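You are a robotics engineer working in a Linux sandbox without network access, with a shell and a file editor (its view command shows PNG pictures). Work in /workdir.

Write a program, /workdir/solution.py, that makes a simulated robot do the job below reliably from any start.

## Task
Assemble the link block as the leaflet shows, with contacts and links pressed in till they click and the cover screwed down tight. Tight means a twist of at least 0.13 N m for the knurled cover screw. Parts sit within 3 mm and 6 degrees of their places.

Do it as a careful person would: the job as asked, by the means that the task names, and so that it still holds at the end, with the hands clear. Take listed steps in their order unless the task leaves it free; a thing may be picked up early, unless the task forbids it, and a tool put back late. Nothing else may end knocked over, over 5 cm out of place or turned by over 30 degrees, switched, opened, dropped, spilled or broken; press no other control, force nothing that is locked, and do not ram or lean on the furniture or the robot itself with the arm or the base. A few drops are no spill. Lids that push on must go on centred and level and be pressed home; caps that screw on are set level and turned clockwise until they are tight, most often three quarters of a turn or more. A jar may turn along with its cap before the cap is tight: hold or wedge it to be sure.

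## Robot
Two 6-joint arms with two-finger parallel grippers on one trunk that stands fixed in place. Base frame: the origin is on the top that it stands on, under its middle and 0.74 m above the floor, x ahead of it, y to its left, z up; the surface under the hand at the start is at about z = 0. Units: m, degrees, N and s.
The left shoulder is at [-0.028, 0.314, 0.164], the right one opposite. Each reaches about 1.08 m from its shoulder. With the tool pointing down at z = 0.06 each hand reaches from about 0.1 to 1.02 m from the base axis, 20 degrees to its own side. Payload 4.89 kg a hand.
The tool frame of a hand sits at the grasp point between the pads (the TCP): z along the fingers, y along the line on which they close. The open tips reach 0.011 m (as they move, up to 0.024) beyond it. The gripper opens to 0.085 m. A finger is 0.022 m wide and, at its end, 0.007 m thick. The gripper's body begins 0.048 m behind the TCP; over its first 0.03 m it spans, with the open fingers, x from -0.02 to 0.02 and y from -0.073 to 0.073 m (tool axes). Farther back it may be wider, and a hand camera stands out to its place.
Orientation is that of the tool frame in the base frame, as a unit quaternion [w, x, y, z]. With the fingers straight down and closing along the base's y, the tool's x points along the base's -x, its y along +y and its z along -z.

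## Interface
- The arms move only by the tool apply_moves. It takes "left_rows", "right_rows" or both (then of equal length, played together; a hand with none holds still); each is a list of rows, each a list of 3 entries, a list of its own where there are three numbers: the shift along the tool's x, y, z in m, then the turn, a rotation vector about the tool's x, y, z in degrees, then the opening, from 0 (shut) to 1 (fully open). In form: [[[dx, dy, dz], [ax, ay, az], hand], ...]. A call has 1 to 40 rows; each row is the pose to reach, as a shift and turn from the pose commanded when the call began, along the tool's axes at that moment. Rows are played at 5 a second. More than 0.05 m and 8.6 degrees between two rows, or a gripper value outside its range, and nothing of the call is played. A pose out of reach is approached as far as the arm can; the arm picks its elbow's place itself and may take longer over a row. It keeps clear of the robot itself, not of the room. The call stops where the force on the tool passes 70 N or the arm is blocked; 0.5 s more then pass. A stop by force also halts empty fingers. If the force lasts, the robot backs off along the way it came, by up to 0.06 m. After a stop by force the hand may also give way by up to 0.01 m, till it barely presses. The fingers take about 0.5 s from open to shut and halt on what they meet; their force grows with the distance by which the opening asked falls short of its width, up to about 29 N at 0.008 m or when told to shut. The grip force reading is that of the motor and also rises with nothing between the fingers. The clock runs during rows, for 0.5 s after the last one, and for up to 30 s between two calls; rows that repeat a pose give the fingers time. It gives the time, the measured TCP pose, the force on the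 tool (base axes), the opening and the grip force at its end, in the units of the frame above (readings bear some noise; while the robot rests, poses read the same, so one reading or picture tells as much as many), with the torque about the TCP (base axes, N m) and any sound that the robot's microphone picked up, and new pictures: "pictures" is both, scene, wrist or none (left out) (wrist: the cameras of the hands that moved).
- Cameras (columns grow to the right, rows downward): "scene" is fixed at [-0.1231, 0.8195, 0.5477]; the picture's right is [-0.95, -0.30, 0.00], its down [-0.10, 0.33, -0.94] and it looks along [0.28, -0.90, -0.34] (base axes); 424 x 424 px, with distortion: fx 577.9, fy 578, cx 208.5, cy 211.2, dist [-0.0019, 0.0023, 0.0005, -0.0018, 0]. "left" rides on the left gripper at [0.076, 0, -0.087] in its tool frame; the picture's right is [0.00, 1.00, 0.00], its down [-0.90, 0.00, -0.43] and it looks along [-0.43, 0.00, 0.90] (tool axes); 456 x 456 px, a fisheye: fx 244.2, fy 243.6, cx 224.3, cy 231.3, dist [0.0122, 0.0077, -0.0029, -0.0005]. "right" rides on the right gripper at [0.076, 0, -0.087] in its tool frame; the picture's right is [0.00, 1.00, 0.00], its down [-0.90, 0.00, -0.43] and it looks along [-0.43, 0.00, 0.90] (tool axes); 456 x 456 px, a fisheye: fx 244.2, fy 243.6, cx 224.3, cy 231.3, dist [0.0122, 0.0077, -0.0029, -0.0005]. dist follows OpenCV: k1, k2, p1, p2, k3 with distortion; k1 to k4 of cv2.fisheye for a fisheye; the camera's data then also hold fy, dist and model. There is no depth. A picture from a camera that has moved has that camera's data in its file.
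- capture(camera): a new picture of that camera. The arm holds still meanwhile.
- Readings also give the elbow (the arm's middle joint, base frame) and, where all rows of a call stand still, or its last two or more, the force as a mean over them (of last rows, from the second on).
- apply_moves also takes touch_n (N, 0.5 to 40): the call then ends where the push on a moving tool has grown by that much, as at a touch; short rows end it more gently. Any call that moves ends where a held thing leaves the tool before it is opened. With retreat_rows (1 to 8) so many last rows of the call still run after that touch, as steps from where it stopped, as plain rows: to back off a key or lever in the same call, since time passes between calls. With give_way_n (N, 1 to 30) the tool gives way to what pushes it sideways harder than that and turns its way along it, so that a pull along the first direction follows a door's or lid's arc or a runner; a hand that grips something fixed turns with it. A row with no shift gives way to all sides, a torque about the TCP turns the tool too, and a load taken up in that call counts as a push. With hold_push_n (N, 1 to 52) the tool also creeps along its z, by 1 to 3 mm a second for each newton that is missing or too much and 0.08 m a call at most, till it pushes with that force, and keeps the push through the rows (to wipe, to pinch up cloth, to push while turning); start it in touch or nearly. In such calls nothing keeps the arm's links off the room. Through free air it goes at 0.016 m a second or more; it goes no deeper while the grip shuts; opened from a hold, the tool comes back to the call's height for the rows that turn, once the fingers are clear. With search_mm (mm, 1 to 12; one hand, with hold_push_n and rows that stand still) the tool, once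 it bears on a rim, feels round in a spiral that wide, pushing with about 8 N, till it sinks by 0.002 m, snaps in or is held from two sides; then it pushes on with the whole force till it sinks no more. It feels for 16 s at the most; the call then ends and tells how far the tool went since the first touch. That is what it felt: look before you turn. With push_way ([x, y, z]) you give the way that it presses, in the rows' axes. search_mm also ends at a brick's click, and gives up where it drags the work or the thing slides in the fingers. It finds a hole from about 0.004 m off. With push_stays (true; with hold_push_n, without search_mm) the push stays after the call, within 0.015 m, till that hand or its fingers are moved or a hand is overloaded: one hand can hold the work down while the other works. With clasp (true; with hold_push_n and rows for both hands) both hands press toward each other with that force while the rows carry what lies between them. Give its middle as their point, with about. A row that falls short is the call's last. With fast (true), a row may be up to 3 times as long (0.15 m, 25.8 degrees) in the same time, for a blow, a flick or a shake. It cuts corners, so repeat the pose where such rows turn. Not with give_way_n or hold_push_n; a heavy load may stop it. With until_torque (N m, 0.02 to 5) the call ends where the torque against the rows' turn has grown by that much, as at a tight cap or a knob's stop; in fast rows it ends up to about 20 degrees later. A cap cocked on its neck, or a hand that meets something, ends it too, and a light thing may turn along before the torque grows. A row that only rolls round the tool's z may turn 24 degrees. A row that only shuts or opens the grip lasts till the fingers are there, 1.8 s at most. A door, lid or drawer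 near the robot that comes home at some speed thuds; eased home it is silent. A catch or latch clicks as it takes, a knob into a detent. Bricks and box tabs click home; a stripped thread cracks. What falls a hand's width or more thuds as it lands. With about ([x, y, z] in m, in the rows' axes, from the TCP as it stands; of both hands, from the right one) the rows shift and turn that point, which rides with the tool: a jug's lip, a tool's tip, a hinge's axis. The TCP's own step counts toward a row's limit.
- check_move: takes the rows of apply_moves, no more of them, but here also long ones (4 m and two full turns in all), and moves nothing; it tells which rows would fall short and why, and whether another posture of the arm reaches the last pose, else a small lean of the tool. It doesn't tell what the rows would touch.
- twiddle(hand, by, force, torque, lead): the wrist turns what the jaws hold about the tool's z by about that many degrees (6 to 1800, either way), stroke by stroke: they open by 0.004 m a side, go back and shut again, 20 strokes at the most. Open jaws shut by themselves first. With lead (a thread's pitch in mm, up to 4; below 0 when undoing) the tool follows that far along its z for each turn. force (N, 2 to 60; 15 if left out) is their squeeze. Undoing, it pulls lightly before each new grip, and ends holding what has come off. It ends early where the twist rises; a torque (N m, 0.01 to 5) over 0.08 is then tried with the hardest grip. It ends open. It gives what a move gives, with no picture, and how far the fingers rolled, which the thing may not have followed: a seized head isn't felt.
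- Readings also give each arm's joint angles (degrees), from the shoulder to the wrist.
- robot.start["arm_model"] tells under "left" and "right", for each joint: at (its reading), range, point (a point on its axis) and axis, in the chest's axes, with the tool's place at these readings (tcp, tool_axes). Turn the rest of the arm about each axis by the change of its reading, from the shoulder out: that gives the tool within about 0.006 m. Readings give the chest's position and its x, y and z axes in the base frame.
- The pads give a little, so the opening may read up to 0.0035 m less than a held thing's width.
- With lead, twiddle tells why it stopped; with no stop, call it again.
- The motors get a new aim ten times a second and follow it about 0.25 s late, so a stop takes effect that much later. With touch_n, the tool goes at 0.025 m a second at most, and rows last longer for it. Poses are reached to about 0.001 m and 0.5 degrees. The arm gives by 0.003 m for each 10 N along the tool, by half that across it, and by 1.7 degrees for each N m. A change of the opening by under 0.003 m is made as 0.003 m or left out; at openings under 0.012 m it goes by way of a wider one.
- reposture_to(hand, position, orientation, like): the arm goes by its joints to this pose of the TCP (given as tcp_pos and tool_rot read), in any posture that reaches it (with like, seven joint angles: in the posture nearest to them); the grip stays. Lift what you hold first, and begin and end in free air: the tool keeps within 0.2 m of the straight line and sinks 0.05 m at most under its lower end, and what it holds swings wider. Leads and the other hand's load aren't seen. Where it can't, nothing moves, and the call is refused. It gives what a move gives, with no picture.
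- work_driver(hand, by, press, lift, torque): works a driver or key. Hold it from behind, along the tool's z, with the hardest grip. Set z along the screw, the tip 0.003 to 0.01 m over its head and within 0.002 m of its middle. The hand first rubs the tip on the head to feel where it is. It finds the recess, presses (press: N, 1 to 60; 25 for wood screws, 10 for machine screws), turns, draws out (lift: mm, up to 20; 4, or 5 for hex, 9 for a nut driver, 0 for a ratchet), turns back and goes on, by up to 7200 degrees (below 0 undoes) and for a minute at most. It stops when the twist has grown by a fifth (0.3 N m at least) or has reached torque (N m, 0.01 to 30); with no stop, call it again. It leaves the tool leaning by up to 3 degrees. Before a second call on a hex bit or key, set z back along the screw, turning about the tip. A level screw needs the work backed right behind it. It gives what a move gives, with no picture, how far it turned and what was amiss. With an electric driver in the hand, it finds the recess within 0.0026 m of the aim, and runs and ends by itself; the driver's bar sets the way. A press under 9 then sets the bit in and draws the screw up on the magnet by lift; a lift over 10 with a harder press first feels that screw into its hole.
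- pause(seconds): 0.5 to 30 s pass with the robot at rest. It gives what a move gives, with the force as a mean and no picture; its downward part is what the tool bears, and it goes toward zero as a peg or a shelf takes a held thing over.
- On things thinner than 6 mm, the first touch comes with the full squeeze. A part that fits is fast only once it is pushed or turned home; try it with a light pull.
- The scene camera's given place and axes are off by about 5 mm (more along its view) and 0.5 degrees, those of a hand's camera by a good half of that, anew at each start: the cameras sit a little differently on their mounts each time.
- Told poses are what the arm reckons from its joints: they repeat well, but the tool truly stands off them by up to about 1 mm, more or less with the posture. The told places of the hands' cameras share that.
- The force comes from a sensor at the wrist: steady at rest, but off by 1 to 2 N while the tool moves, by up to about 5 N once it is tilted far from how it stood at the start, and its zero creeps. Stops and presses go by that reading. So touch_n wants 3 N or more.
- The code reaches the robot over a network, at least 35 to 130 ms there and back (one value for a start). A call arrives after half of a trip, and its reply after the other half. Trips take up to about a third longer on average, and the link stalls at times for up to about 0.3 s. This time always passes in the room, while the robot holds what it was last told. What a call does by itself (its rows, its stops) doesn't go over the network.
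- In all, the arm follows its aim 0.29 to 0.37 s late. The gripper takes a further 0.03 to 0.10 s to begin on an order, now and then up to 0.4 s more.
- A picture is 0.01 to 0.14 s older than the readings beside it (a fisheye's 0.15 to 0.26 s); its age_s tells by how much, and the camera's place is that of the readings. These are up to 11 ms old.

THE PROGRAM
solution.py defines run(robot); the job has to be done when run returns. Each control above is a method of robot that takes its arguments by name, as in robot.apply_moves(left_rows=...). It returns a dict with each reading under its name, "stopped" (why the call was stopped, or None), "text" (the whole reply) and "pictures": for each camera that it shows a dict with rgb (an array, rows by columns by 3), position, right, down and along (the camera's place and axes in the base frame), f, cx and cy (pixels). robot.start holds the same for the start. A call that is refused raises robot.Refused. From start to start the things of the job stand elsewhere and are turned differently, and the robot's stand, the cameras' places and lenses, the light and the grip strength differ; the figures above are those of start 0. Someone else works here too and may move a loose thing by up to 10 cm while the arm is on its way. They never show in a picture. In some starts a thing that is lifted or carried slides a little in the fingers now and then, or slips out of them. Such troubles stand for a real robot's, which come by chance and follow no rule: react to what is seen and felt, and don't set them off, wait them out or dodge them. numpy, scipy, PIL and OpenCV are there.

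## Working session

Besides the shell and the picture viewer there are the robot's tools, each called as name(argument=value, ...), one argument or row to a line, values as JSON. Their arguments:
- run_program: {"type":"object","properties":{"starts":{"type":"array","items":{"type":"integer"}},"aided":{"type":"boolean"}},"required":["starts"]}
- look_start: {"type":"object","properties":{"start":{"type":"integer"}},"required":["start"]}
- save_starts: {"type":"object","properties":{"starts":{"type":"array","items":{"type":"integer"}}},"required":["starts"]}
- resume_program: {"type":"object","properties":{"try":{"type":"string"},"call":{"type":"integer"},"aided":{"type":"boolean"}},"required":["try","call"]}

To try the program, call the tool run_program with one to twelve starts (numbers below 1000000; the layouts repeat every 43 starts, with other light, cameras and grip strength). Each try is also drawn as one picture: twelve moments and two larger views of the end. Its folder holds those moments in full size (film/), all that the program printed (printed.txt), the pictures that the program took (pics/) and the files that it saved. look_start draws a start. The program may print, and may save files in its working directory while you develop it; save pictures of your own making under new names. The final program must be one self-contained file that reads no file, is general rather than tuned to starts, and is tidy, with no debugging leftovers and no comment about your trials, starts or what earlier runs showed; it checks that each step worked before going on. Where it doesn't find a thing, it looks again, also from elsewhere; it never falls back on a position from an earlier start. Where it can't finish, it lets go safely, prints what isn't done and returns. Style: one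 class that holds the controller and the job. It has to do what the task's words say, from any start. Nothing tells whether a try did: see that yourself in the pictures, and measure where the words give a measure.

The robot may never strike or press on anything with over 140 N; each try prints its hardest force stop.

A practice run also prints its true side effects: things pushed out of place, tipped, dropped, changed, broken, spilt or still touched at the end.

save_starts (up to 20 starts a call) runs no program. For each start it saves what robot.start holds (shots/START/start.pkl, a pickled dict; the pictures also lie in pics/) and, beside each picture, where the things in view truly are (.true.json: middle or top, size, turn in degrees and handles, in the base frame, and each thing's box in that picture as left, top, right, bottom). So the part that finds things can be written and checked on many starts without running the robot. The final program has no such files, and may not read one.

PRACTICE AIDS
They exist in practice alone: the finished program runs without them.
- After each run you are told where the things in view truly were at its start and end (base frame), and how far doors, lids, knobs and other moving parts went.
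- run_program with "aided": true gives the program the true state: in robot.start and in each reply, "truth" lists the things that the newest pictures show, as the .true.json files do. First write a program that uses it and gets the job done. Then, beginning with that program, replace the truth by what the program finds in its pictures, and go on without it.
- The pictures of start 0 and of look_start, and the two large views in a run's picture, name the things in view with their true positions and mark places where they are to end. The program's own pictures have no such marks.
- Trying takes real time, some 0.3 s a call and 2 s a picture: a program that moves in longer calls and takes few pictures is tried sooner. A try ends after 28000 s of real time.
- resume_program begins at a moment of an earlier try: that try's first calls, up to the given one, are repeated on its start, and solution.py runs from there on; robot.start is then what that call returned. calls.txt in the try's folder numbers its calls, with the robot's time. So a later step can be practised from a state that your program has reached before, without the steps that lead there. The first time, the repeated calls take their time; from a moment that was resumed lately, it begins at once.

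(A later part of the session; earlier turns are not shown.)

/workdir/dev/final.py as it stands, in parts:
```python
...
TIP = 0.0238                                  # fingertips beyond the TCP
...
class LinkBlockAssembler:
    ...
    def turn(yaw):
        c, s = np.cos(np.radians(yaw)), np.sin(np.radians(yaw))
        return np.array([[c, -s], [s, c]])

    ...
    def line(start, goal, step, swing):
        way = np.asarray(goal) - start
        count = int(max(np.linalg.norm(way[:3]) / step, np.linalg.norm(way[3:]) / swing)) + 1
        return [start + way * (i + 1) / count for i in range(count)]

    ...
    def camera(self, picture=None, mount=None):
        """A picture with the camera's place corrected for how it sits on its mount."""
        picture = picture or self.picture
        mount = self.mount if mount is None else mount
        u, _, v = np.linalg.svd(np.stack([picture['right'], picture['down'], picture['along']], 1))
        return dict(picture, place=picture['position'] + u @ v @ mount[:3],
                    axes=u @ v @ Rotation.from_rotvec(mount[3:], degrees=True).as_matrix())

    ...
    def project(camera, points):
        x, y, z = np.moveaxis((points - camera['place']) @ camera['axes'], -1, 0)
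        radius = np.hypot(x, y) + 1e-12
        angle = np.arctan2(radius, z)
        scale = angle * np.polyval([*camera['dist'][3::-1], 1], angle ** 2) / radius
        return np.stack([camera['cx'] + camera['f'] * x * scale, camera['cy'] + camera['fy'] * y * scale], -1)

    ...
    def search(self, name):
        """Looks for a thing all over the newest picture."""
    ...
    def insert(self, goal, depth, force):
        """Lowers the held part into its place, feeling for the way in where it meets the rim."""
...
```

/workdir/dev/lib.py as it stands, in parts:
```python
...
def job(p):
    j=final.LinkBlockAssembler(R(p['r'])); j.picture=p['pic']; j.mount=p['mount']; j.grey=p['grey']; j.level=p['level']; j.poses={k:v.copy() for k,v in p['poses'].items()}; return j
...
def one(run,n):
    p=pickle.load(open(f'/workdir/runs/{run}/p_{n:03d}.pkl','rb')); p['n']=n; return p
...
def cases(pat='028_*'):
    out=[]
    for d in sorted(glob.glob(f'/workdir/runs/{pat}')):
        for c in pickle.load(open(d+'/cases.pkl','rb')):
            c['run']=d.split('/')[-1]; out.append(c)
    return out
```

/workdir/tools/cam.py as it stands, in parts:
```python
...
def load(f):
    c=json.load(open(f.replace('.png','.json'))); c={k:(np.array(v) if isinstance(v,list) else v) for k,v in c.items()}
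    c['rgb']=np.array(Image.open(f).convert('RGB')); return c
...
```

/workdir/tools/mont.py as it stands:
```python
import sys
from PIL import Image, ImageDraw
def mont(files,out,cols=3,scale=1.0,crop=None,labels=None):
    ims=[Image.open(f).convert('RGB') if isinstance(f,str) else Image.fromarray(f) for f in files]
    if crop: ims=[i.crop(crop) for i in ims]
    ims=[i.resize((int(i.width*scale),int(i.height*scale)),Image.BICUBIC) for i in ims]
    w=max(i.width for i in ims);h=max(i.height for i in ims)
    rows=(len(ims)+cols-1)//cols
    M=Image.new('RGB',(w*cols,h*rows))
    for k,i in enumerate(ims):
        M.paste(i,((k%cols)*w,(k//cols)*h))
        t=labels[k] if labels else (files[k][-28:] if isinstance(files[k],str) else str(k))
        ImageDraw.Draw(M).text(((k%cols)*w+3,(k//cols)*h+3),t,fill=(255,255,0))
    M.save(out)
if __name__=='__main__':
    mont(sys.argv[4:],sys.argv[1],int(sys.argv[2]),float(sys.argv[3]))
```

View /workdir/v/a.png

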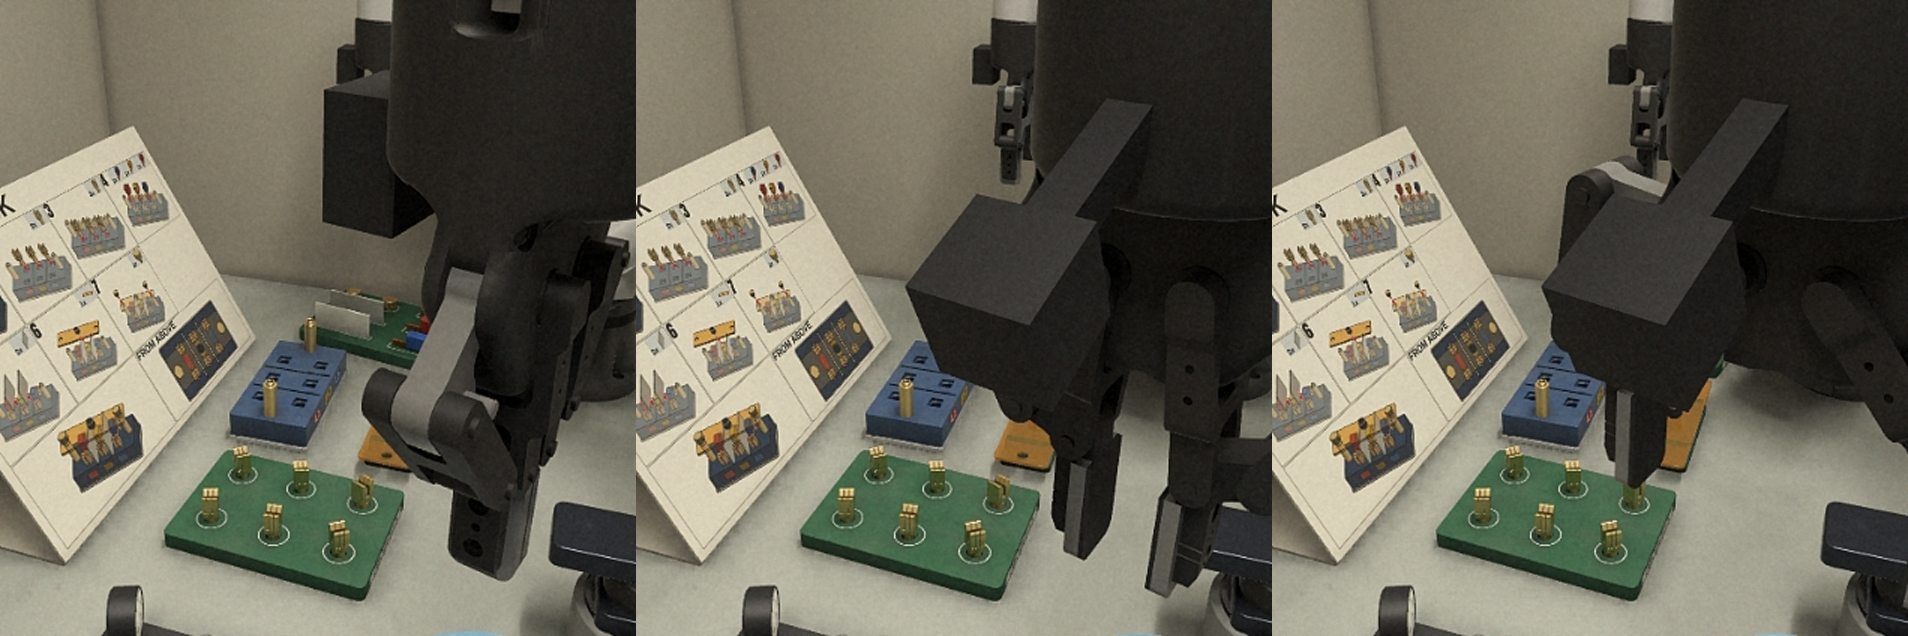

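View /workdir/start0/pics/000_scene.png

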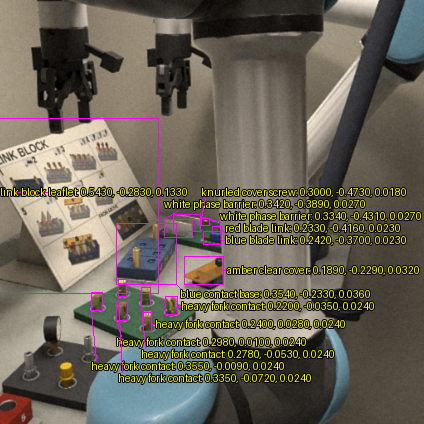

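```bash
cd /workdir; sed -n 300,335p dev/final.py; cat runs/021_start2/log.txt | sed -n 1,400p | cut -c1-190 | sed -n '20,50p;150,300p'
```

```text
        inner = np.clip(peak, 1, strength.shape[1] - 2)
        a, b, c = (strength[np.arange(len(peak)), inner + k] for k in (-1, 0, 1))
        offset = (inner + np.clip(0.5 * (a - c) / np.minimum(a - 2 * b + c, -1e-9), -1, 1)) / 4 - reach
        clear = (peak == inner) & (b > 0.035)
        if clear.sum() < 15:
            return None
        return model[clear], (pixels + offset[:, None] * normal)[clear], normal[clear], (model[:, 3:5] ** 2).sum(0)

    def misfit(self, camera, edges, pose):
        return ((self.project(camera, self.placed(edges[0], pose)) - edges[1]) * edges[2]).sum(1)

    def fit(self, name, pose):
        """Fits a thing's edges to the newest picture; gives its pose and the share that agree."""
        camera, model, pose = self.camera(), self.models[name], np.array(pose, float)
        height = pose[2]
        grid = np.stack(np.meshgrid(*[np.linspace(-1, 1, n) for n in (17, 17, 1, 9)]), -1).reshape(-1, 4)
        for span in np.array([[0.008, 0.008, 0, 4], [0.002, 0.002, 0, 1]]):
            found = self.profiles(camera, model, pose, 20)
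            if found is None:
                return pose, 0
            votes = np.clip(found[3] / 0.1, 0, 1) ** 2 / 2 + np.clip(found[3] / 0.5, 0, 1)
            votes = cv2.GaussianBlur(votes, (0, 0), span[0] * 300, sigmaY=0.01)
            slopes = np.stack([self.misfit(camera, found, pose + d / 100) * 100 for d in np.diag(span)])
            index = np.clip(np.rint((grid @ slopes + 20) * 4).astype(int), 0, votes.shape[1] - 1)
            pose += grid[votes[np.arange(len(votes)), index].sum(1).argmax()] * span
        for reach in (2, 1.5):
            found = self.edges(camera, model, pose, reach)
            if found is None:
                return pose, 0
            stiffness = 1e4 if name == 'cover' else 1000
            pose = least_squares(lambda p: np.r_[self.misfit(camera, found, p), [(p[2] - height) * stiffness] * 4],
                                 pose, loss='cauchy', f_scale=0.4, x_scale=[1e-3, 1e-3, 1e-3, 1]).x
        agree = np.abs(self.misfit(camera, found, pose)) < 0.8
        return pose, min((found[0][agree, 3:5] ** 2).sum(0) / (found[3] + 5))

    def search(self, name):
   >> confirm contact tray [ 0.2301 -0.0486 -0.0004 17.3562] 0.8305
   >> contact [ 0.2972 -0.0619] 60. 0.8768 [0.     0.0003]
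#17 t41.3 move<travel<hover [297.3 -61.4  59.6] F [ 0.5 -0.8  0. ] o 0.0261 0.  
   >> confirm contact tray [ 0.2298 -0.0479 -0.0007 17.3626] 0.8424
#18 t42.5 move<take<fit_contact [297.4 -61.4  59.6] F [ 0.5 -0.8 -0.1] o 0.0261 0.  
#19 t45.0 feel<lower<take [296.8 -61.1  29. ] F [ 0.3 -0.3  0.4] o 0.0261 0. {'touch_n': 8} 
#20 t46.4 fingers<take<fit_contact [296.7 -61.1  28.9] F [ 0.4 -0.5  0.3] o 0.0132 27.5  
#21 t48.5 feel<take<fit_contact [297.  -61.3  49.1] F [ 0.3 -0.4 -1. ] o 0.0132 27.8 {'touch_n': 15} 
#22 t50.3 move<rise<take [296.8 -61.5 125.3] F [ 0.3 -0.3 -1. ] o 0.0132 27.6  
#23 t53.0 move<travel<hover [ 369.8 -215.1  124.6] F [ 0.6 -0.3 -0.8] o 0.0132 27.3  
#24 t54.6 move<travel<hover [ 369.8 -215.3   89.5] F [ 0.3 -0.4 -0.3] o 0.0132 28.  
      held heavy fork contact [-0.6  0.3  4.5] yaw -99. tilt 0.
   >> confirm base [ 0.3411 -0.2512 -0.0005 -9.4873] 0.5052
#25 t56.0 move<insert<fit_contact [ 369.6 -215.1   61.4] F [ 0.3 -0.3 -0.1] o 0.0132 27.7  
#26 t57.8 feel<lower<insert [ 370.4 -214.7   52. ] F [1.  0.  0.7] o 0.0132 28.2 {'touch_n': 8} ["stopped in row 7 (left hand): TOUCH"]
#27 t64.2 insert<fit_contact<g [ 370.6 -214.1   35. ] F [ 0.9 -1.2  1.6] o 0.0132 28. {'hold_push_n': 17, 'search_mm': 5, 'push_way': [-0.005867376507312238, -0.002354144933792172, 0.9999800
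   >> insert [ 0.0013  0.0013 -0.0015 -0.3289  1.3793] 1.
#28 t65.6 fingers<fit_contact<g [ 370.7 -214.1   35. ] F [ 0.6 -0.4  0.4] o 0.0252 0.1  
#29 t66.9 move<rise<press [ 370.6 -213.9   62.8] F [ 0.6 -0.3 -0.7] o 0.0252 0.1  
#30 t68.1 move<press<fit_contact [ 369.4 -215.3   62.9] F [ 0.5 -0.6 -0.3] o 0. 20.4  
#31 t71.6 feel<lower<press [ 369.5 -215.3   51.2] F [-0.2 -0.3  1.1] o 0. 17.8 {'touch_n': 28} ["stopped in row 14 (left hand): TOUCH"]
   >> press 0.0007 1.
#32 t72.9 move<press<fit_contact [ 369.4 -215.3   62.5] F [ 0.8 -0.2 -0.5] o 0. 20.1  
#33 t74.5 move<rise<travel [ 369.3 -214.9  109.4] F [ 0.4 -0.3 -0.9] o 0.0261 0.1  
#34 t76.2 move<travel<hover [ 262.2 -151.8  109.4] F [ 0.8 -0.3 -0.1] o 0.0261 0.  
#35 t77.8 move<travel<hover [ 262.3 -152.2   69.2] F [ 0.8 -0.3 -0.1] o 0.0261 0.1  
   >> confirm contact tray [ 0.2298 -0.0486 -0.0007 17.1374] 0.7589
   >> contact [ 0.2395 -0.0801] 45. 0.8503 [0. 0.]
#36 t80.1 move<travel<hover [239.5 -80.4  59.3] F [ 0.5 -0.7 -0.3] o 0.0261 0.  
   >> confirm contact tray [ 0.2297 -0.0485 -0.0003 17.1063] 0.8762
#37 t81.3 move<take<fit_contact [239.5 -80.4  59.3] F [ 0.4 -1.  -0.1] o 0.0261 0.2  
   >> confirm contact tray [ 0.2283 -0.0494 -0.0002 17.0363] 0.92
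   >> contact [ 0.1613 -0.0351] 54. 0.8131 [0.     0.0003]
#112 t237.2 move<travel<hover [160.8 -34.4  60.5] F [ 0.7 -0.5 -0.4] o 0.0261 0.  
   >> confirm contact tray [ 0.2283 -0.0493 -0.0004 17.1816] 0.7667
#113 t238.4 move<take<fit_contact [160.7 -35.1  61.2] F [ 0.7 -0.3 -0.2] o 0.0261 0.1  
#114 t240.9 feel<lower<take [160.6 -35.2  29.1] F [ 0.  -0.1  0.8] o 0.0261 0. {'touch_n': 8} 
#115 t242.3 fingers<take<fit_contact [160.9 -35.   29.1] F [1.2 0.9 0.8] o 0.0132 27.9  
#116 t244.2 feel<take<fit_contact [161.  -34.9  49. ] F [ 0.5 -0.1 -1.1] o 0.0132 27.9 {'touch_n': 15} 
#117 t246.0 move<rise<take [160.9 -35.1 125.4] F [ 0.4 -0.3 -1.1] o 0.0132 28.  
#118 t248.5 move<travel<hover [ 312.4 -287.1  123.7] F [ 0.6  0.6 -0.3] o 0.0132 27.7  
#119 t250.1 move<travel<hover [ 313.2 -286.5   89.5] F [ 0.1 -0.3 -0.2] o 0.0132 27.9  
      held heavy fork contact [-0.6 -0.1  5.5] yaw -99. tilt 1.
   >> confirm base [ 0.3414 -0.251  -0.0006 -9.316 ] 0.6164
#120 t251.4 move<insert<fit_contact [ 313.3 -286.4   60.8] F [ 0.3 -0.5  0. ] o 0.0132 27.5  
#121 t253.3 feel<lower<insert [ 313.8 -286.5   52.5] F [ 1.7  1.3 -0.2] o 0.0129 27.5 {'touch_n': 8} ["stopped in row 6 (left hand): TOUCH"]
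#122 t257.3 insert<fit_contact<g [ 314.4 -285.6   36. ] F [ 0.7 -0.1  1.6] o 0.0129 27.8 {'hold_push_n': 17, 'search_mm': 5, 'push_way': [-0.007160336174086298, -0.0008293439889047764, 0.999
   >> insert [ 0.0012  0.0013 -0.0004 -0.016  -0.3232] 1.
#123 t258.7 fingers<fit_contact<g [ 314.4 -285.5   36. ] F [ 0.1 -0.4  0.5] o 0.0252 0.1  
#124 t260.0 move<rise<press [ 314.4 -285.3   62.2] F [ 0.6 -0.1 -0.5] o 0.0252 0.  
#125 t261.2 move<press<fit_contact [ 313.3 -287.    61.9] F [ 0.9  0.3 -0.6] o 0. 20.3  
#126 t264.5 feel<lower<press [ 313.4 -287.4   51. ] F [-3.2  7.2 25. ] o 0. 17.8 {'touch_n': 28} 
   >> press 0.0006 1.
#127 t265.9 move<press<fit_contact [ 313.4 -287.2   62.3] F [ 0.5  0.  -0.8] o 0. 20.3  
#128 t267.6 move<rise<travel [ 313.2 -287.1  124.6] F [ 0.3 -0.2 -0.7] o 0. 20.7  
#129 t271.6 move<travel<find [ 359.7 -199.1  230. ] F [ 0.8 -0.7 -0.6] o 0. 20.4  
   >> search link tray [ 0.2654 -0.4401 -0.0031 -7.2555] 0.7292
#130 t276.0 move<travel<hover [ 310.7 -399.4  122.1] F [0.5 0.4 0.2] o 0. 20.5  
   >> confirm link tray [ 0.2651 -0.4389  0.0003 -7.1465] 0.65
#131 check every row is in reach
   >> slide 0.
#132 t277.6 move<travel<hover [ 290.8 -395.5  125.1] F [ 1.3 -0.3  0.1] o 0. 20.3  
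   >> confirm link tray [ 0.2649 -0.4394 -0.0002 -7.0313] 0.6457
   >> colours [[-1.  1. -1.] [-1. -1.  1.] [ 1. -1. -1.]]
#133 check every row is in reach
#134 t279.1 move<travel<hover [ 212.5 -432.8  124.9] F [ 1.  -0.6  0.2] o 0.036 0.  
#135 t280.9 move<travel<hover [ 212.7 -433.    69.7] F [ 0.6 -0.6  0.5] o 0.036 0.1  
   >> confirm link tray [ 0.265  -0.4393 -0.     -7.0515] 0.6693
#136 t282.1 move<take<fit_link [ 212.7 -433.    69.8] F [ 0.5 -0.6  0.5] o 0.036 0.  
#137 t285.2 feel<lower<take [ 212.9 -432.8   28.4] F [ 0.7 -0.5  0.5] o 0.036 0. {'touch_n': 8} 
#138 t286.6 fingers<take<fit_link [ 213.1 -432.8   28.5] F [ 1.5 -1.   0.6] o 0.024 27.7  
#139 t288.7 feel<take<fit_link [ 213.  -433.3   48.5] F [ 0.6 -1.  -0.8] o 0.024 28. {'touch_n': 15} 
#140 t290.5 move<rise<take [ 213.1 -433.   124.4] F [ 0.7 -0.2 -1.1] o 0.024 27.5  
#141 t292.6 move<travel<hover [ 347.7 -211.4  125.4] F [ 0.4 -1.1 -0.6] o 0.024 27.5  
#142 t294.2 move<travel<hover [ 347.9 -211.8   98.9] F [ 0.9 -0.4  0.2] o 0.024 27.7  
      held red blade link [ 2.4 -0.   4.4] yaw -99. tilt 0.
   >> confirm base [ 0.3414 -0.2516 -0.0011 -9.3157] 0.4538
#143 t295.6 move<insert<fit_link [ 347.9 -211.9   76.3] F [ 1.  -0.5 -0.2] o 0.024 27.9  
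#144 t298.3 feel<lower<insert [ 348.4 -212.1   56.8] F [ 1.1 -0.8  1.6] o 0.024 27.8 {'touch_n': 8} ["stopped in row 11 (left hand): TOUCH"]
#145 t300.0 feel<lower<insert [ 348.6 -212.    55.6] F [ 1.6  0.3 -1.1] o 0.024 27.8 {'touch_n': 15} ['heard: snap', "stopped in row 6 (left hand): TOUCH"]
   >> insert [0.0006 0.0001 0.0006 0.0033 0.2738] 1.
#146 t301.3 fingers<fit_link<g [ 348.7 -211.9   56.7] F [ 0.9 -0.9  0.2] o 0.036 0.1  
#147 t302.5 move<rise<press [ 349.4 -212.2   76.9] F [ 0.7 -0.4 -0.3] o 0.036 0.1  
#148 t304.0 move<press<fit_link [ 348.2 -212.2   76.4] F [0.9 0.3 0. ] o 0. 22.  
#149 t307.6 feel<lower<press [ 348.1 -212.1   65. ] F [-4.2  7.4 28.3] o 0. 18.3 {'touch_n': 32} 
   >> press 0.0011 1.
#150 t308.9 move<press<fit_link [ 348.2 -212.2   76.5] F [ 0.5 -0.2 -0.6] o 0. 22.8  
#151 check every row is in reach
#152 t310.6 move<rise<travel [ 347.8 -212.3  125.2] F [ 0.6  0.1 -0.4] o 0.036 0.  
#153 t312.9 move<travel<hover [ 207.4 -477.8  126. ] F [ 1.1  0.1 -0.3] o 0.036 0.1  
#154 t314.7 move<travel<hover [ 207.4 -478.2   70.4] F [ 0.6 -0.8  0.3] o 0.036 0.1  
   >> confirm link tray [ 0.2651 -0.4392 -0.0005 -7.0231] 0.6437
#155 t315.9 move<take<fit_link [ 207.3 -478.2   70.3] F [ 0.7 -0.7  0.4] o 0.036 0.1  
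#156 t319.0 feel<lower<take [ 207.5 -478.2   28.7] F [ 0.3 -0.5  0.5] o 0.036 0.2 {'touch_n': 8} 
#157 t320.4 fingers<take<fit_link [ 207.5 -478.2   28.7] F [ 0.6 -0.6  0.5] o 0.024 28.3  
#158 t322.5 feel<take<fit_link [ 207.3 -477.9   48.8] F [ 0.5 -0.7 -0.2] o 0.024 28.2 {'touch_n': 15} 
#159 t324.3 move<rise<take [ 207.4 -478.4  125.2] F [ 0.8 -0.5 -0.8] o 0.024 27.7  
#160 t326.4 move<travel<hover [ 341.5 -251.6  125. ] F [ 0.  -0.7 -0.4] o 0.024 28.  
#161 t328.0 move<travel<hover [ 341.7 -251.5   99.3] F [ 0.6 -0.8 -0.2] o 0.024 27.4  
      held yellow blade link [2.3 0.2 4.8] yaw -99. tilt 0.
   >> confirm base [ 0.3413 -0.2519 -0.0012 -9.2545] 0.3654
#162 t329.4 move<insert<fit_link [ 341.3 -251.7   76. ] F [ 0.4  0.  -0.1] o 0.024 27.3  
#163 t331.8 feel<lower<insert [ 341.8 -251.1   57.2] F [ 1.4 -0.1  2. ] o 0.024 27.7 {'touch_n': 8} ["stopped in row 9 (left hand): TOUCH"]
#164 t333.7 feel<lower<insert [ 341.9 -251.3   57.1] F [ 1.1 -0.5  2. ] o 0.024 27.4 {'touch_n': 15} ["stopped in row 6 (left hand): TOUCH"]
   >> insert [ 0.0006  0.0005  0.0023 -0.0578  0.2738] 0.
#165 t335.0 fingers<fit_link<g [ 341.8 -251.3   57.1] F [ 1.  -0.6  0.6] o 0.036 0.  
#166 t336.2 move<rise<press [ 341.8 -251.2   75.5] F [ 0.7 -0.8 -0.1] o 0.036 0.  
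#167 t337.7 move<press<fit_link [ 341.4 -251.3   75.7] F [ 0.9  0.1 -0.3] o 0. 22.3  
#168 t341.1 feel<lower<press [ 341.6 -251.4   65. ] F [-3.6  7.5 27.3] o 0. 18.2 {'touch_n': 32} ['heard: snap']
   >> press 0.0012 1.
#169 t342.4 move<press<fit_link [ 341.3 -252.1   75.2] F [ 0.8  0.4 -0.6] o 0. 22.4  
#170 check every row is in reach
#171 t344.0 move<rise<travel [ 341.2 -252.1  125.1] F [ 0.6 -0.2 -0.6] o 0.036 0.1  
#172 t346.0 move<travel<hover [ 218.1 -386.5  124.4] F [ 0.9 -0.1  0.4] o 0.036 0.  
#173 t347.7 move<travel<hover [ 218.2 -386.8   69.7] F [ 0.5 -0.6  0.6] o 0.036 0.1  
   >> confirm link tray [ 0.2648 -0.4395 -0.0003 -7.1242] 0.6552
#174 t348.9 move<take<fit_link [ 218.2 -386.8   69.7] F [ 0.6 -0.6  0.6] o 0.036 0.  
#175 t352.1 feel<lower<take [ 218.3 -387.    28.4] F [ 0.7 -0.6  0.3] o 0.036 0.1 {'touch_n': 8} 
#176 t353.4 fingers<take<fit_link [ 218.6 -387.    28.5] F [ 0.6 -0.6  0.3] o 0.024 27.8  
#177 t355.6 feel<take<fit_link [ 218.7 -387.2   48.6] F [ 1.3 -0.4 -0.6] o 0.024 27.8 {'touch_n': 15} 
#178 t357.3 move<rise<take [ 218.6 -387.1  125.3] F [ 0.9 -0.8 -0.7] o 0.024 27.2  
#179 t359.1 move<travel<hover [ 334.8 -290.6  125.1] F [ 0.2 -0.8 -0.7] o 0.024 27.3  
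#180 t360.6 move<travel<hover [ 334.4 -291.3   99. ] F [ 0.9 -0.4  0.4] o 0.024 28.  
      held blue blade link [3.1 0.4 4.2] yaw -99. tilt 0.
   >> confirm base [ 0.3416 -0.251  -0.0011 -9.2844] 0.4988
#181 t362.0 move<insert<fit_link [ 335.1 -290.4   76. ] F [ 1.1 -0.6  0.2] o 0.024 28.1  
#182 t364.7 feel<lower<insert [ 335.2 -290.7   56.8] F [ 1.3 -0.7  1.7] o 0.024 28.1 {'touch_n': 8} ["stopped in row 11 (left hand): TOUCH"]
#183 t366.6 feel<lower<insert [ 335.9 -291.    55.7] F [ 2.2  0.5 -0.8] o 0.024 27.9 {'touch_n': 15} ['heard: snap', "stopped in row 6 (left hand): TOUCH"]
   >> insert [ 0.0007 -0.0005  0.0008  0.0734  0.3338] 1.
#184 t367.9 fingers<fit_link<g [ 335.7 -291.    56.7] F [ 0.9 -0.5  0.2] o 0.036 0.1  
#185 t369.1 move<rise<press [ 335.7 -290.7   77. ] F [ 0.9 -0.4 -0.1] o 0.036 0.1  
#186 t370.6 move<press<fit_link [ 335.6 -291.1   76.4] F [ 0.4  0.2 -0.4] o 0. 22.3  
#187 t374.2 feel<lower<press [ 335.2 -290.8   65. ] F [-3.3  6.9 27. ] o 0. 18.1 {'touch_n': 32} 
   >> press 0.0011 1.
#188 t375.5 move<press<fit_link [ 335.2 -290.8   76.2] F [ 0.9  0.2 -0.9] o 0. 22.8  
#189 check every row is in reach
#190 t377.1 move<rise<travel [ 335.4 -290.9  125.1] F [ 0.8  0.2 -0.5] o 0.0852 0.  
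#191 t378.7 move<travel<hover [ 319.2 -400.1  125. ] F [ 0.8  0.3 -0.3] o 0.0852 0.  
#192 t380.4 move<travel<hover [ 319.5 -400.1   70.1] F [0.7 0.  0.7] o 0.0852 0.  
   >> confirm link tray [ 0.2643 -0.4394 -0.0003 -7.0716] 0.4706
#193 t381.6 move<take<fit_barrier [ 319.5 -400.1   70.1] F [0.6 0.1 0.5] o 0.0852 0.1  
#194 t384.6 feel<lower<take [ 319.5 -400.3   32.6] F [ 1.2 -0.1  0.9] o 0.0852 0. {'touch_n': 8} 
#195 t387.0 fingers<take<fit_barrier [ 319.5 -400.3   33.1] F [ 1.  -0.1  0.4] o 0.0759 27.6  
#196 t389.1 feel<take<fit_barrier [ 319.4 -400.2   53.4] F [ 0.8 -0.2 -0.4] o 0.0759 28.1 {'touch_n': 15} 
#197 t390.9 move<rise<take [ 319.3 -400.5  125. ] F [ 0.8 -0.2 -1. ] o 0.0759 28.1  
#198 t392.6 move<travel<hover [ 343.4 -241.1  124.8] F [ 0.6 -0.3  0. ] o 0.0759 27.8  
#199 t394.2 move<travel<hover [ 343.6 -241.4  109.5] F [ 0.9 -0.2 -0.3] o 0.0759 27.8  
      held white phase barrier [1.4 0.1 6.5] yaw -99. tilt 0.
   >> confirm base [ 0.3415 -0.2501 -0.0002 -9.3632] 0.3651
#200 t395.8 move<insert<fit_barrier [ 344.7 -230.5   65.3] F [ 0.9 -0.1  0.2] o 0.0759 27.5  
#201 t397.4 feel<lower<insert [ 345.1 -231.8   58.4] F [ 1.4 -1.4  0.7] o 0.0759 27.9 {'touch_n': 5} ["stopped in row 5 (left hand): TOUCH"]
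#202 t401.4 insert<fit_barrier<g [ 345.2 -231.    52.1] F [1.1 0.6 1.3] o 0.0759 27.4 {'hold_push_n': 9, 'search_mm': 5, 'push_way': [0.007165597129759139, 0.0008244138557555896, 0.999973986
   >> insert [ 0.0004 -0.0007  0.0003 -0.1311 -0.6596] 1.
#203 t402.7 fingers<fit_barrier<g [ 345.2 -231.    52.1] F [0.9 0.  0.2] o 0.0849 0.1  
#204 t404.1 move<rise<fit_barrier [ 345.1 -230.7   89.7] F [ 0.4  0.  -0.8] o 0.0849 0.  
#205 t405.2 move<press<fit_barrier [ 345.1 -230.    79.1] F [1.1 0.  0.6] o 0. 22.8  
#206 t407.8 feel<lower<press [ 344.8 -230.6   66.8] F [1.3 0.1 1.4] o 0. 18.4 {'touch_n': 5} ["stopped in row 10 (left hand): TOUCH"]
   >> press -0. 1.
#207 t409.1 move<press<fit_barrier [ 344.7 -230.4   78.9] F [ 1.2  0.  -0.7] o 0. 22.9  
#208 check left hand would fall short: row 5 (row 5: joint 3 at its end (1 is at the shoulder); short by 0.036 m and 0.0 
#209 check every row is in reach
#210 t410.8 move<rise<travel [ 344.5 -230.2  124.9] F [ 0.8 -0.1 -0.5] o 0.0852 0.  
#211 t413.0 move<travel<hover [ 313.8 -441.7  125.8] F [ 0.8 -0.1  0.4] o 0.0852 0.  
#212 t414.7 move<travel<hover [ 315.  -441.8   70.1] F [ 0.6 -0.4  0.2] o 0.0852 0.  
   >> confirm link tray [ 0.2646 -0.4392 -0.0002 -6.9538] 0.5548
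#213 t415.9 move<take<fit_barrier [ 314.9 -441.9   70.2] F [ 0.6 -0.5  0.2] o 0.0852 0.2  
#214 t418.9 feel<lower<take [ 314.8 -441.9   33.2] F [ 0.9 -0.2  0.3] o 0.0852 0. {'touch_n': 8} 
#215 t420.9 fingers<take<fit_barrier [ 314.9 -441.9   33.8] F [ 0.5 -0.2  2.7] o 0.0759 27.2  
#216 t423.0 feel<take<fit_barrier [ 314.8 -441.6   52.9] F [ 0.6  0.2 -0.8] o 0.0759 27.7 {'touch_n': 15} 
#217 t424.8 move<rise<take [ 314.4 -441.5  125.2] F [ 1.2 -0.4 -0.7] o 0.0759 27.7  
#218 t426.5 move<travel<hover [ 336.6 -279.2  125.2] F [ 0.7 -0.7 -0.6] o 0.0759 27.7  
#219 t428.1 move<travel<hover [ 336.7 -279.6  109.5] F [ 0.7 -0.6  0.3] o 0.0759 28.  
      held white phase barrier [2.8 0.  6.1] yaw -99. tilt 1.
   >> confirm base [ 0.3414 -0.2507 -0.0004 -9.3281] 0.4637
#220 t429.7 move<insert<fit_barrier [ 338.8 -270.8   64.3] F [ 0.9 -0.5  0.3] o 0.0759 27.6  
#221 t431.6 feel<lower<insert [ 338.6 -271.2   52.7] F [ 0.8 -0.5  1.3] o 0.0759 27.8 {'touch_n': 5} ["stopped in row 7 (left hand): TOUCH"]
   >> insert [ 0.0004 -0.0008  0.001   0.0587  0.0809] 1.
#222 t433.0 fingers<fit_barrier<g [ 338.6 -271.2   52.7] F [ 0.8 -0.4  0.3] o 0.0849 0.  
#223 t434.3 move<rise<fit_barrier [ 338.7 -271.3   90.1] F [ 1.1 -0.5 -0.2] o 0.0849 0.  
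#224 t435.7 move<press<fit_barrier [ 337.8 -270.7   79.1] F [1.  0.  0.3] o 0. 22.  
#225 t438.2 feel<lower<press [ 337.9 -270.9   67. ] F [1.2 0.  1.2] o 0. 18. {'touch_n': 5} ["stopped in row 10 (left hand): TOUCH"]
   >> press 0.0004 1.
```

```bash
cd /workdir; cat > /tmp/a.py <<'E'
import sys; sys.path.insert(0,'/workdir/dev')
from lib import *
C=cases()
print(C[0]['truth'])
for i,c in enumerate(C):
    t=c['truth']; tray='contact tray' if c['name']=='fork' else 'link tray'
    P=c['poses'][tray]; j=final.LinkBlockAssembler
    loc=(np.array(t['centre'][:2])-P[:2])@j.turn(P[3])
    print(i,c['run'][9:],c['name'][:5],c['key'],(np.array(t['centre'])*1e3).round(),'tray',(loc*1e3).round(),'yaw',t['yaw'],'tilt',t['tilt'],len(c['pics']))
E
python3 /tmp/a.py; grep -h EVENT runs/02[01]_*/log.txt | cut -c1-170
```

```text
{'name': 'heavy fork contact', 'centre': [0.263, -0.055, 0.023], 'size': [0.016, 0.013, 0.04], 'yaw': -72.0, 'tilt': 90, 'foot_top_z': [0.016, 0.029]}
0 16 fork 0 [263. -55.  23.] tray [ 30. -32.] yaw -72.0 tilt 90 4
1 16 fork 2 [182. -86.  30.] tray [-56. -38.] yaw -96.0 tilt 18 4
2 16 fork 4 [221. -22.  24.] tray [-0. 12.] yaw -76.0 tilt 90 4
3 16 screw 0 [ 297. -456.   26.] tray [ 11. -27.] yaw 68.0 tilt 90 4
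4 16 screw 1 [ 357. -488.   24.] tray [ 74. -53.] yaw 92.0 tilt 60 4
5 16 blade 0 [ 241. -378.   23.] tray [-52.  46.] yaw -95.0 tilt 0 4
6 16 blade 2 [ 226. -511.    7.] tray [-55. -88.] yaw -99.0 tilt 90 4
7 16 barri 0 [ 342. -387.   27.] tray [51. 46.] yaw -95.0 tilt 0 4
8 16 clear 0 [ 224. -248.   32.] tray [-79. 174.] yaw -90.0 tilt 0 4
9 17 fork 0 [274. -59.  23.] tray [ 77. -19.] yaw -69.0 tilt 90 4
10 17 fork 2 [147. -81.  23.] tray [-47. -54.] yaw -165.0 tilt 90 4
11 17 fork 4 [186.  18.  23.] tray [-19.  48.] yaw -142.0 tilt 90 4
12 17 screw 0 [ 304. -456.   24.] tray [ 28. -28.] yaw 85.0 tilt 60 4
13 17 screw 1 [ 444. -416.   12.] tray [173.  -5.] yaw 147.0 tilt 180 4
14 17 blade 0 [ 218. -410.   23.] tray [-51.  28.] yaw -88.0 tilt 90 4
15 17 blade 2 [ 232. -495.   25.] tray [-47. -58.] yaw -83.0 tilt 50 4
16 17 barri 0 [ 316. -382.   27.] tray [51. 45.] yaw -83.0 tilt 3 4
17 17 clear 0 [ 200. -208.   32.] tray [-45. 231.] yaw -96.0 tilt 0 4
18 19 fork 0 [291. -75.  24.] tray [ 39. -25.] yaw -36.0 tilt 90 4
19 19 fork 2 [174. -50.  23.] tray [-81. -29.] yaw -97.0 tilt 90 4
20 19 fork 4 [268.  13.  24.] tray [-5. 55.] yaw -106.0 tilt 90 4
21 19 screw 0 [ 328. -463.   26.] tray [  8. -41.] yaw 116.0 tilt 90 4
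22 19 screw 1 [ 478. -481.   10.] tray [154. -79.] yaw 4.0 tilt 90 2
23 19 blade 0 [ 254. -375.   23.] tray [-53.  57.] yaw -82.0 tilt 90 4
24 19 blade 2 [ 269. -454.   23.] tray [-49. -23.] yaw -82.0 tilt 90 4
25 19 barri 0 [ 357. -381.   18.] tray [48. 37.] yaw 105.0 tilt 90 4
26 19 clear 0 [ 270. -234.   32.] tray [-18. 194.] yaw -98.0 tilt 0 4
27 20 fork 0 [334. -84.  23.] tray [ 38. -35.] yaw -108.0 tilt 90 4
28 20 fork 2 [248. -97.  23.] tray [-48. -52.] yaw -156.0 tilt 90 4
29 20 fork 4 [278. -25.  23.] tray [-20.  22.] yaw -62.0 tilt 90 4
30 20 screw 0 [ 302. -493.   28.] tray [ 24. -62.] yaw 40.0 tilt 0 4
31 20 screw 1 [ 722. -371.   10.] tray [413. 139.] yaw 150.0 tilt 90 4
32 20 blade 0 [ 255. -347.   14.] tray [-50.  72.] yaw 79.0 tilt 121 4
33 20 blade 2 [ 230. -447.   23.] tray [-55. -30.] yaw -91.0 tilt 90 4
34 20 barri 0 [ 347. -393.   27.] tray [50. 45.] yaw -101.0 tilt 4 4
35 20 clear 0 [ 231. -214.   32.] tray [-99. 198.] yaw -90.0 tilt 0 4
36 21 fork 0 [ 295. -101.   24.] tray [ 75. -48.] yaw -55.0 tilt 90 4
37 21 fork 2 [153. -54.  23.] tray [-71. -16.] yaw -159.0 tilt 90 4
38 21 fork 4 [230. -34.  24.] tray [ 3. 12.] yaw -84.0 tilt 90 4
39 21 screw 0 [ 279. -521.   10.] tray [ 28. -83.] yaw 152.0 tilt 90 4
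40 21 screw 1 [ 271. -529.   12.] tray [ 21. -93.] yaw 155.0 tilt 180 4
41 21 blade 0 [ 272. -348.   16.] tray [-18.  84.] yaw -13.0 tilt 176 4
42 21 blade 2 [ 175. -517.    7.] tray [ -76. -102.] yaw -80.0 tilt 90 4
43 21 barri 0 [ 329. -409.   36.] tray [50. 38.] yaw -102.0 tilt 25 4
44 21 clear 0 [ 183. -228.   32.] tray [-133.  182.] yaw -103.0 tilt 0 4
45 22 fork 0 [261. -94.  24.] tray [ 61. -34.] yaw -70.0 tilt 0 4
46 22 fork 2 [132. -33.  23.] tray [-82. -30.] yaw -114.0 tilt 90 4
47 22 fork 4 [251. -20.  23.] tray [22. 30.] yaw -124.0 tilt 90 4
48 22 screw 0 [ 358. -437.   26.] tray [ 22. -14.] yaw -9.0 tilt 90 4
49 22 screw 1 [ 409. -456.   26.] tray [ 74. -33.] yaw 21.0 tilt 90 4
50 22 blade 0 [ 283. -364.   23.] tray [-53.  59.] yaw -90.0 tilt 90 4
51 22 blade 2 [ 254. -459.   23.] tray [-82. -35.] yaw -99.0 tilt 90 4
52 22 barri 0 [ 385. -398.   18.] tray [50. 26.] yaw -89.0 tilt 90 4
53 22 clear 0 [ 185. -251.   32.] tray [-151.  172.] yaw -73.0 tilt 0 4
   >> EVENT fit_link ((-0.0526, 0.046), (0, -0.04)) RuntimeError('a link does not go in') [  0.3891  -0.2749   0.0652 -72.1182  20.4112]
   >> EVENT fit_screw ((0.0776, -0.0442), (0, -0.07)) RuntimeError('the base was not found') [  0.2394  -0.2      0.2999 -90.      -0.    ]
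   >> EVENT now knurled cover screw [ 0.226 -0.323  0.008] 91. 60. [-0.009  0.025]
   >> EVENT fit_screw ((0.0776, -0.0442), (0, -0.07)) RuntimeError('the base was not found') [  0.2404  -0.1998   0.2996 -89.9192   0.0808]
   >> EVENT now knurled cover screw [ 0.259 -0.18   0.01 ] -19. 90. [-0.004  0.024]
   >> EVENT fit_screw ((0.0776, -0.0442), (0, -0.07)) RuntimeError('the base was not found') [  0.2404  -0.2004   0.3    -90.      -0.1621]
   >> EVENT now knurled cover screw [ 0.315 -0.201  0.01 ] 91. 90. [-0.002  0.022]
   >> EVENT fit_screw ((0.0776, -0.0442), (0, -0.07)) RuntimeError('the base was not found') [  0.2399  -0.2004   0.2999 -89.8377   0.0814]
   >> EVENT now knurled cover screw [ 0.095 -0.304  0.008] -98. 60. [-0.007  0.023]
   >> EVENT fit_screw ((0.0776, -0.0442), (0, -0.07)) RuntimeError('the base was not found') [  0.2401  -0.2004   0.2998 -89.8379   0.0002]
   >> EVENT now knurled cover screw [ 0.317 -0.347  0.01 ] 90. 90. [-0.003  0.023]
   >> EVENT fit_screw ((0.0776, -0.0442), (0, -0.07)) RuntimeError('the base was not found') [  0.2406  -0.1997   0.2999 -89.8381   0.1619]
   >> EVENT now knurled cover screw [ 0.305 -0.238  0.01 ] 4. 90. [-0.003  0.023]
   >> EVENT fit_contact ((0, -0.033), (0.022, 0)) LookupError('dropped') [  0.2121  -0.071    0.1248 -80.9911   0.0872]
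   >> EVENT fit_screw ((0.0776, -0.0442), (0, -0.07)) RuntimeError('the base was not found') [  0.2404  -0.2004   0.3002 -90.      -0.    ]
   >> EVENT now knurled cover screw [ 0.026 -0.054  0.01 ] -21. 90. [-0.003  0.023]
   >> EVENT fit_screw ((0.0776, -0.0442), (0, -0.07)) RuntimeError('the base was not found') [  0.24    -0.2006   0.2998 -89.8381   0.243 ]
   >> EVENT now knurled cover screw [ 0.191 -0.197  0.016] 137. 60. [0.001 0.03 ]
   >> EVENT fit_contact ((0.06, 0.033), (-0.022, 0.04)) LookupError('dropped') [  0.3794   0.0108   0.1191 -65.5048   0.2547]
   >> EVENT fit_contact ((-0.06, 0.033), (-0.022, -0.04)) LookupError('dropped') [  0.259    0.009    0.1237 -51.1829   0.2562]
   >> EVENT now heavy fork contact [ 0.24  -0.001  0.023] -70. 90.
   >> EVENT fit_screw ((0.0776, -0.0442), (0, -0.07)) LookupError('dropped') [  0.4009  -0.4649   0.1254 -80.5971  20.0264]
   >> EVENT now white phase barrier [ 0.37  -0.216  0.046] -71. 6.
   >> EVENT now heavy fork contact [ 0.24  -0.001  0.023] -70. 90.
   >> EVENT now knurled cover screw [ 0.377 -0.513  0.01 ] 73. 90.
   >> EVENT fit_contact ((-0.06, -0.033), (0.022, -0.04)) LookupError('dropped') [   0.2233   -0.0651    0.0502 -111.0302    0.0945]
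   >> EVENT fit_link ((-0.0526, 0.046), (0, -0.04)) LookupError('dropped') [  0.2621  -0.4005   0.0505 -85.7099  20.0465]
   >> EVENT now blue blade link [ 0.261 -0.424  0.023] -121. 90.
```

```bash
cd /workdir; cat > /tmp/a.py <<'E'
import sys; sys.path.insert(0,'/workdir/dev')
from lib import *
C=cases(); ims=[]; lab=[]
for i in [0,1,10,19,29,46,3,4,13,39,40,48,6,14,15,23,32,41,42,51,25,43,52,34]:
    c=C[i]; p=one(c['run'],c['pics'][1]); j=job(p); cam=j.camera()
    u,v=j.project(cam,np.array(c['truth']['centre'])).astype(int)
    im=np.pad(cam['rgb'],((80,80),(80,80),(0,0)))[v+80-60:v+80+60,u+80-72:u+80+72]
    ims.append(im); lab.append(f"{i} t{c['truth']['tilt']}")
mont(ims,'/workdir/v/a.png',6,2.0,labels=lab)
E
python3 /tmp/a.py
```

```text
(no output)
```

View /workdir/v/a.png

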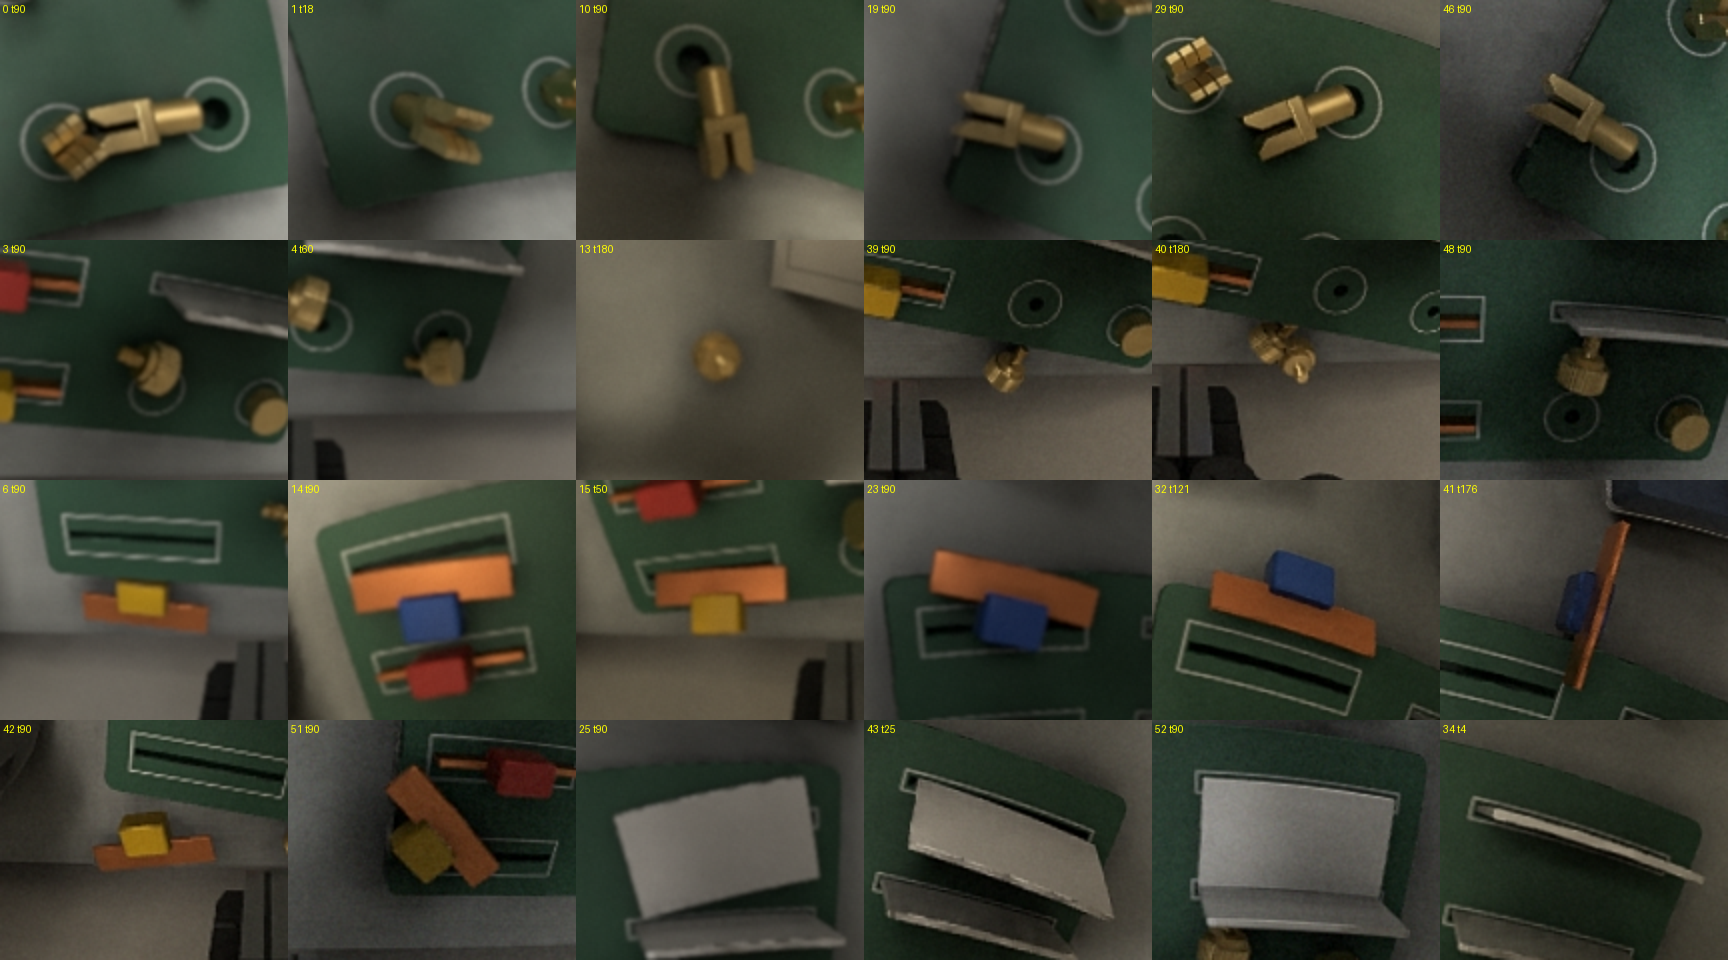

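```bash
cd /workdir; grep -H "held" runs/02[01]_*/log.txt | sed 's/runs.//; s/.log.txt: *held//' | awk '{print}' | python3 -c "
import sys,re
for l in sys.stdin:
    m=re.search(r'\[(.*)\] yaw (\S+) tilt (\S+)',l); v=[float(x) for x in m.group(1).split()]
    if 'cover' in l and 'screw' not in l: base=-3
    elif 'screw' in l: base=3
    else: base=5.5
    if abs(v[2]-base)>2.6 or float(m.group(3))>2: print(l.strip())
" | head -50
cat > /tmp/a.py <<'E'
import sys; sys.path.insert(0,'/workdir/dev')
from lib import *
H=pickle.load(open('/workdir/runs/029_start20/hand.pkl','rb'))
ims=[]
for (pics_,(tcp,ax)),o in zip(H,(0,0.0213,0.085)):
    p=pics_['scene']; s=1.6
    im=cv2.resize(np.clip(p['rgb']*2.0,0,255).astype(np.uint8),None,fx=s,fy=s,interpolation=cv2.INTER_CUBIC)
    A=np.stack([p['right'],p['down'],p['along']],1)
    back=0.0128*(max(o-0.012,0)/0.073)**2; h=o/2*1e3
    B=[(-11,11,h,h+7,0,8),(-11,11,h,h+15,8,38),(-20,20,h-4,h+30,38,72),(-20,20,0,73,72,102),(-40,40,0,40,102,240),(52,102,0,20,100,150)]
    for k,b in enumerate(B):
      for sg in (1,-1):
        C=np.array([[x,sg*y,-z-(back*1e3 if k<3 and z<70 else 0)] for x in b[:2] for y in b[2:4] for z in b[4:]])/1e3+[0,0,TIP]
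        q=(C@ax.T+tcp-p['position'])@A; px=(np.c_[p['cx']+p['f']*q[:,0]/q[:,2],p['cy']+p['fy']*q[:,1]/q[:,2]]*s).astype(int)
        for a in range(8):
            for d in (1,2,4):
                if not a&d: cv2.line(im,tuple(map(int,px[a])),tuple(map(int,px[a|d])),[(255,0,0),(255,255,0),(0,255,0),(0,255,255),(255,0,255),(255,128,0)][k],1)
    ims.append(im[:,100:])
cv2.imwrite('/workdir/v/a.png',np.hstack(ims)[...,::-1])
E
python3 /tmp/a.py
```

```text
Traceback (most recent call last):
  File "<string>", line 4, in <module>
    m=re.search(r'\[(.*)\] yaw (\S+) tilt (\S+)',l); v=[float(x) for x in m.group(1).split()]
                                                                          ^^^^^^^
AttributeError: 'NoneType' object has no attribute 'group'
```

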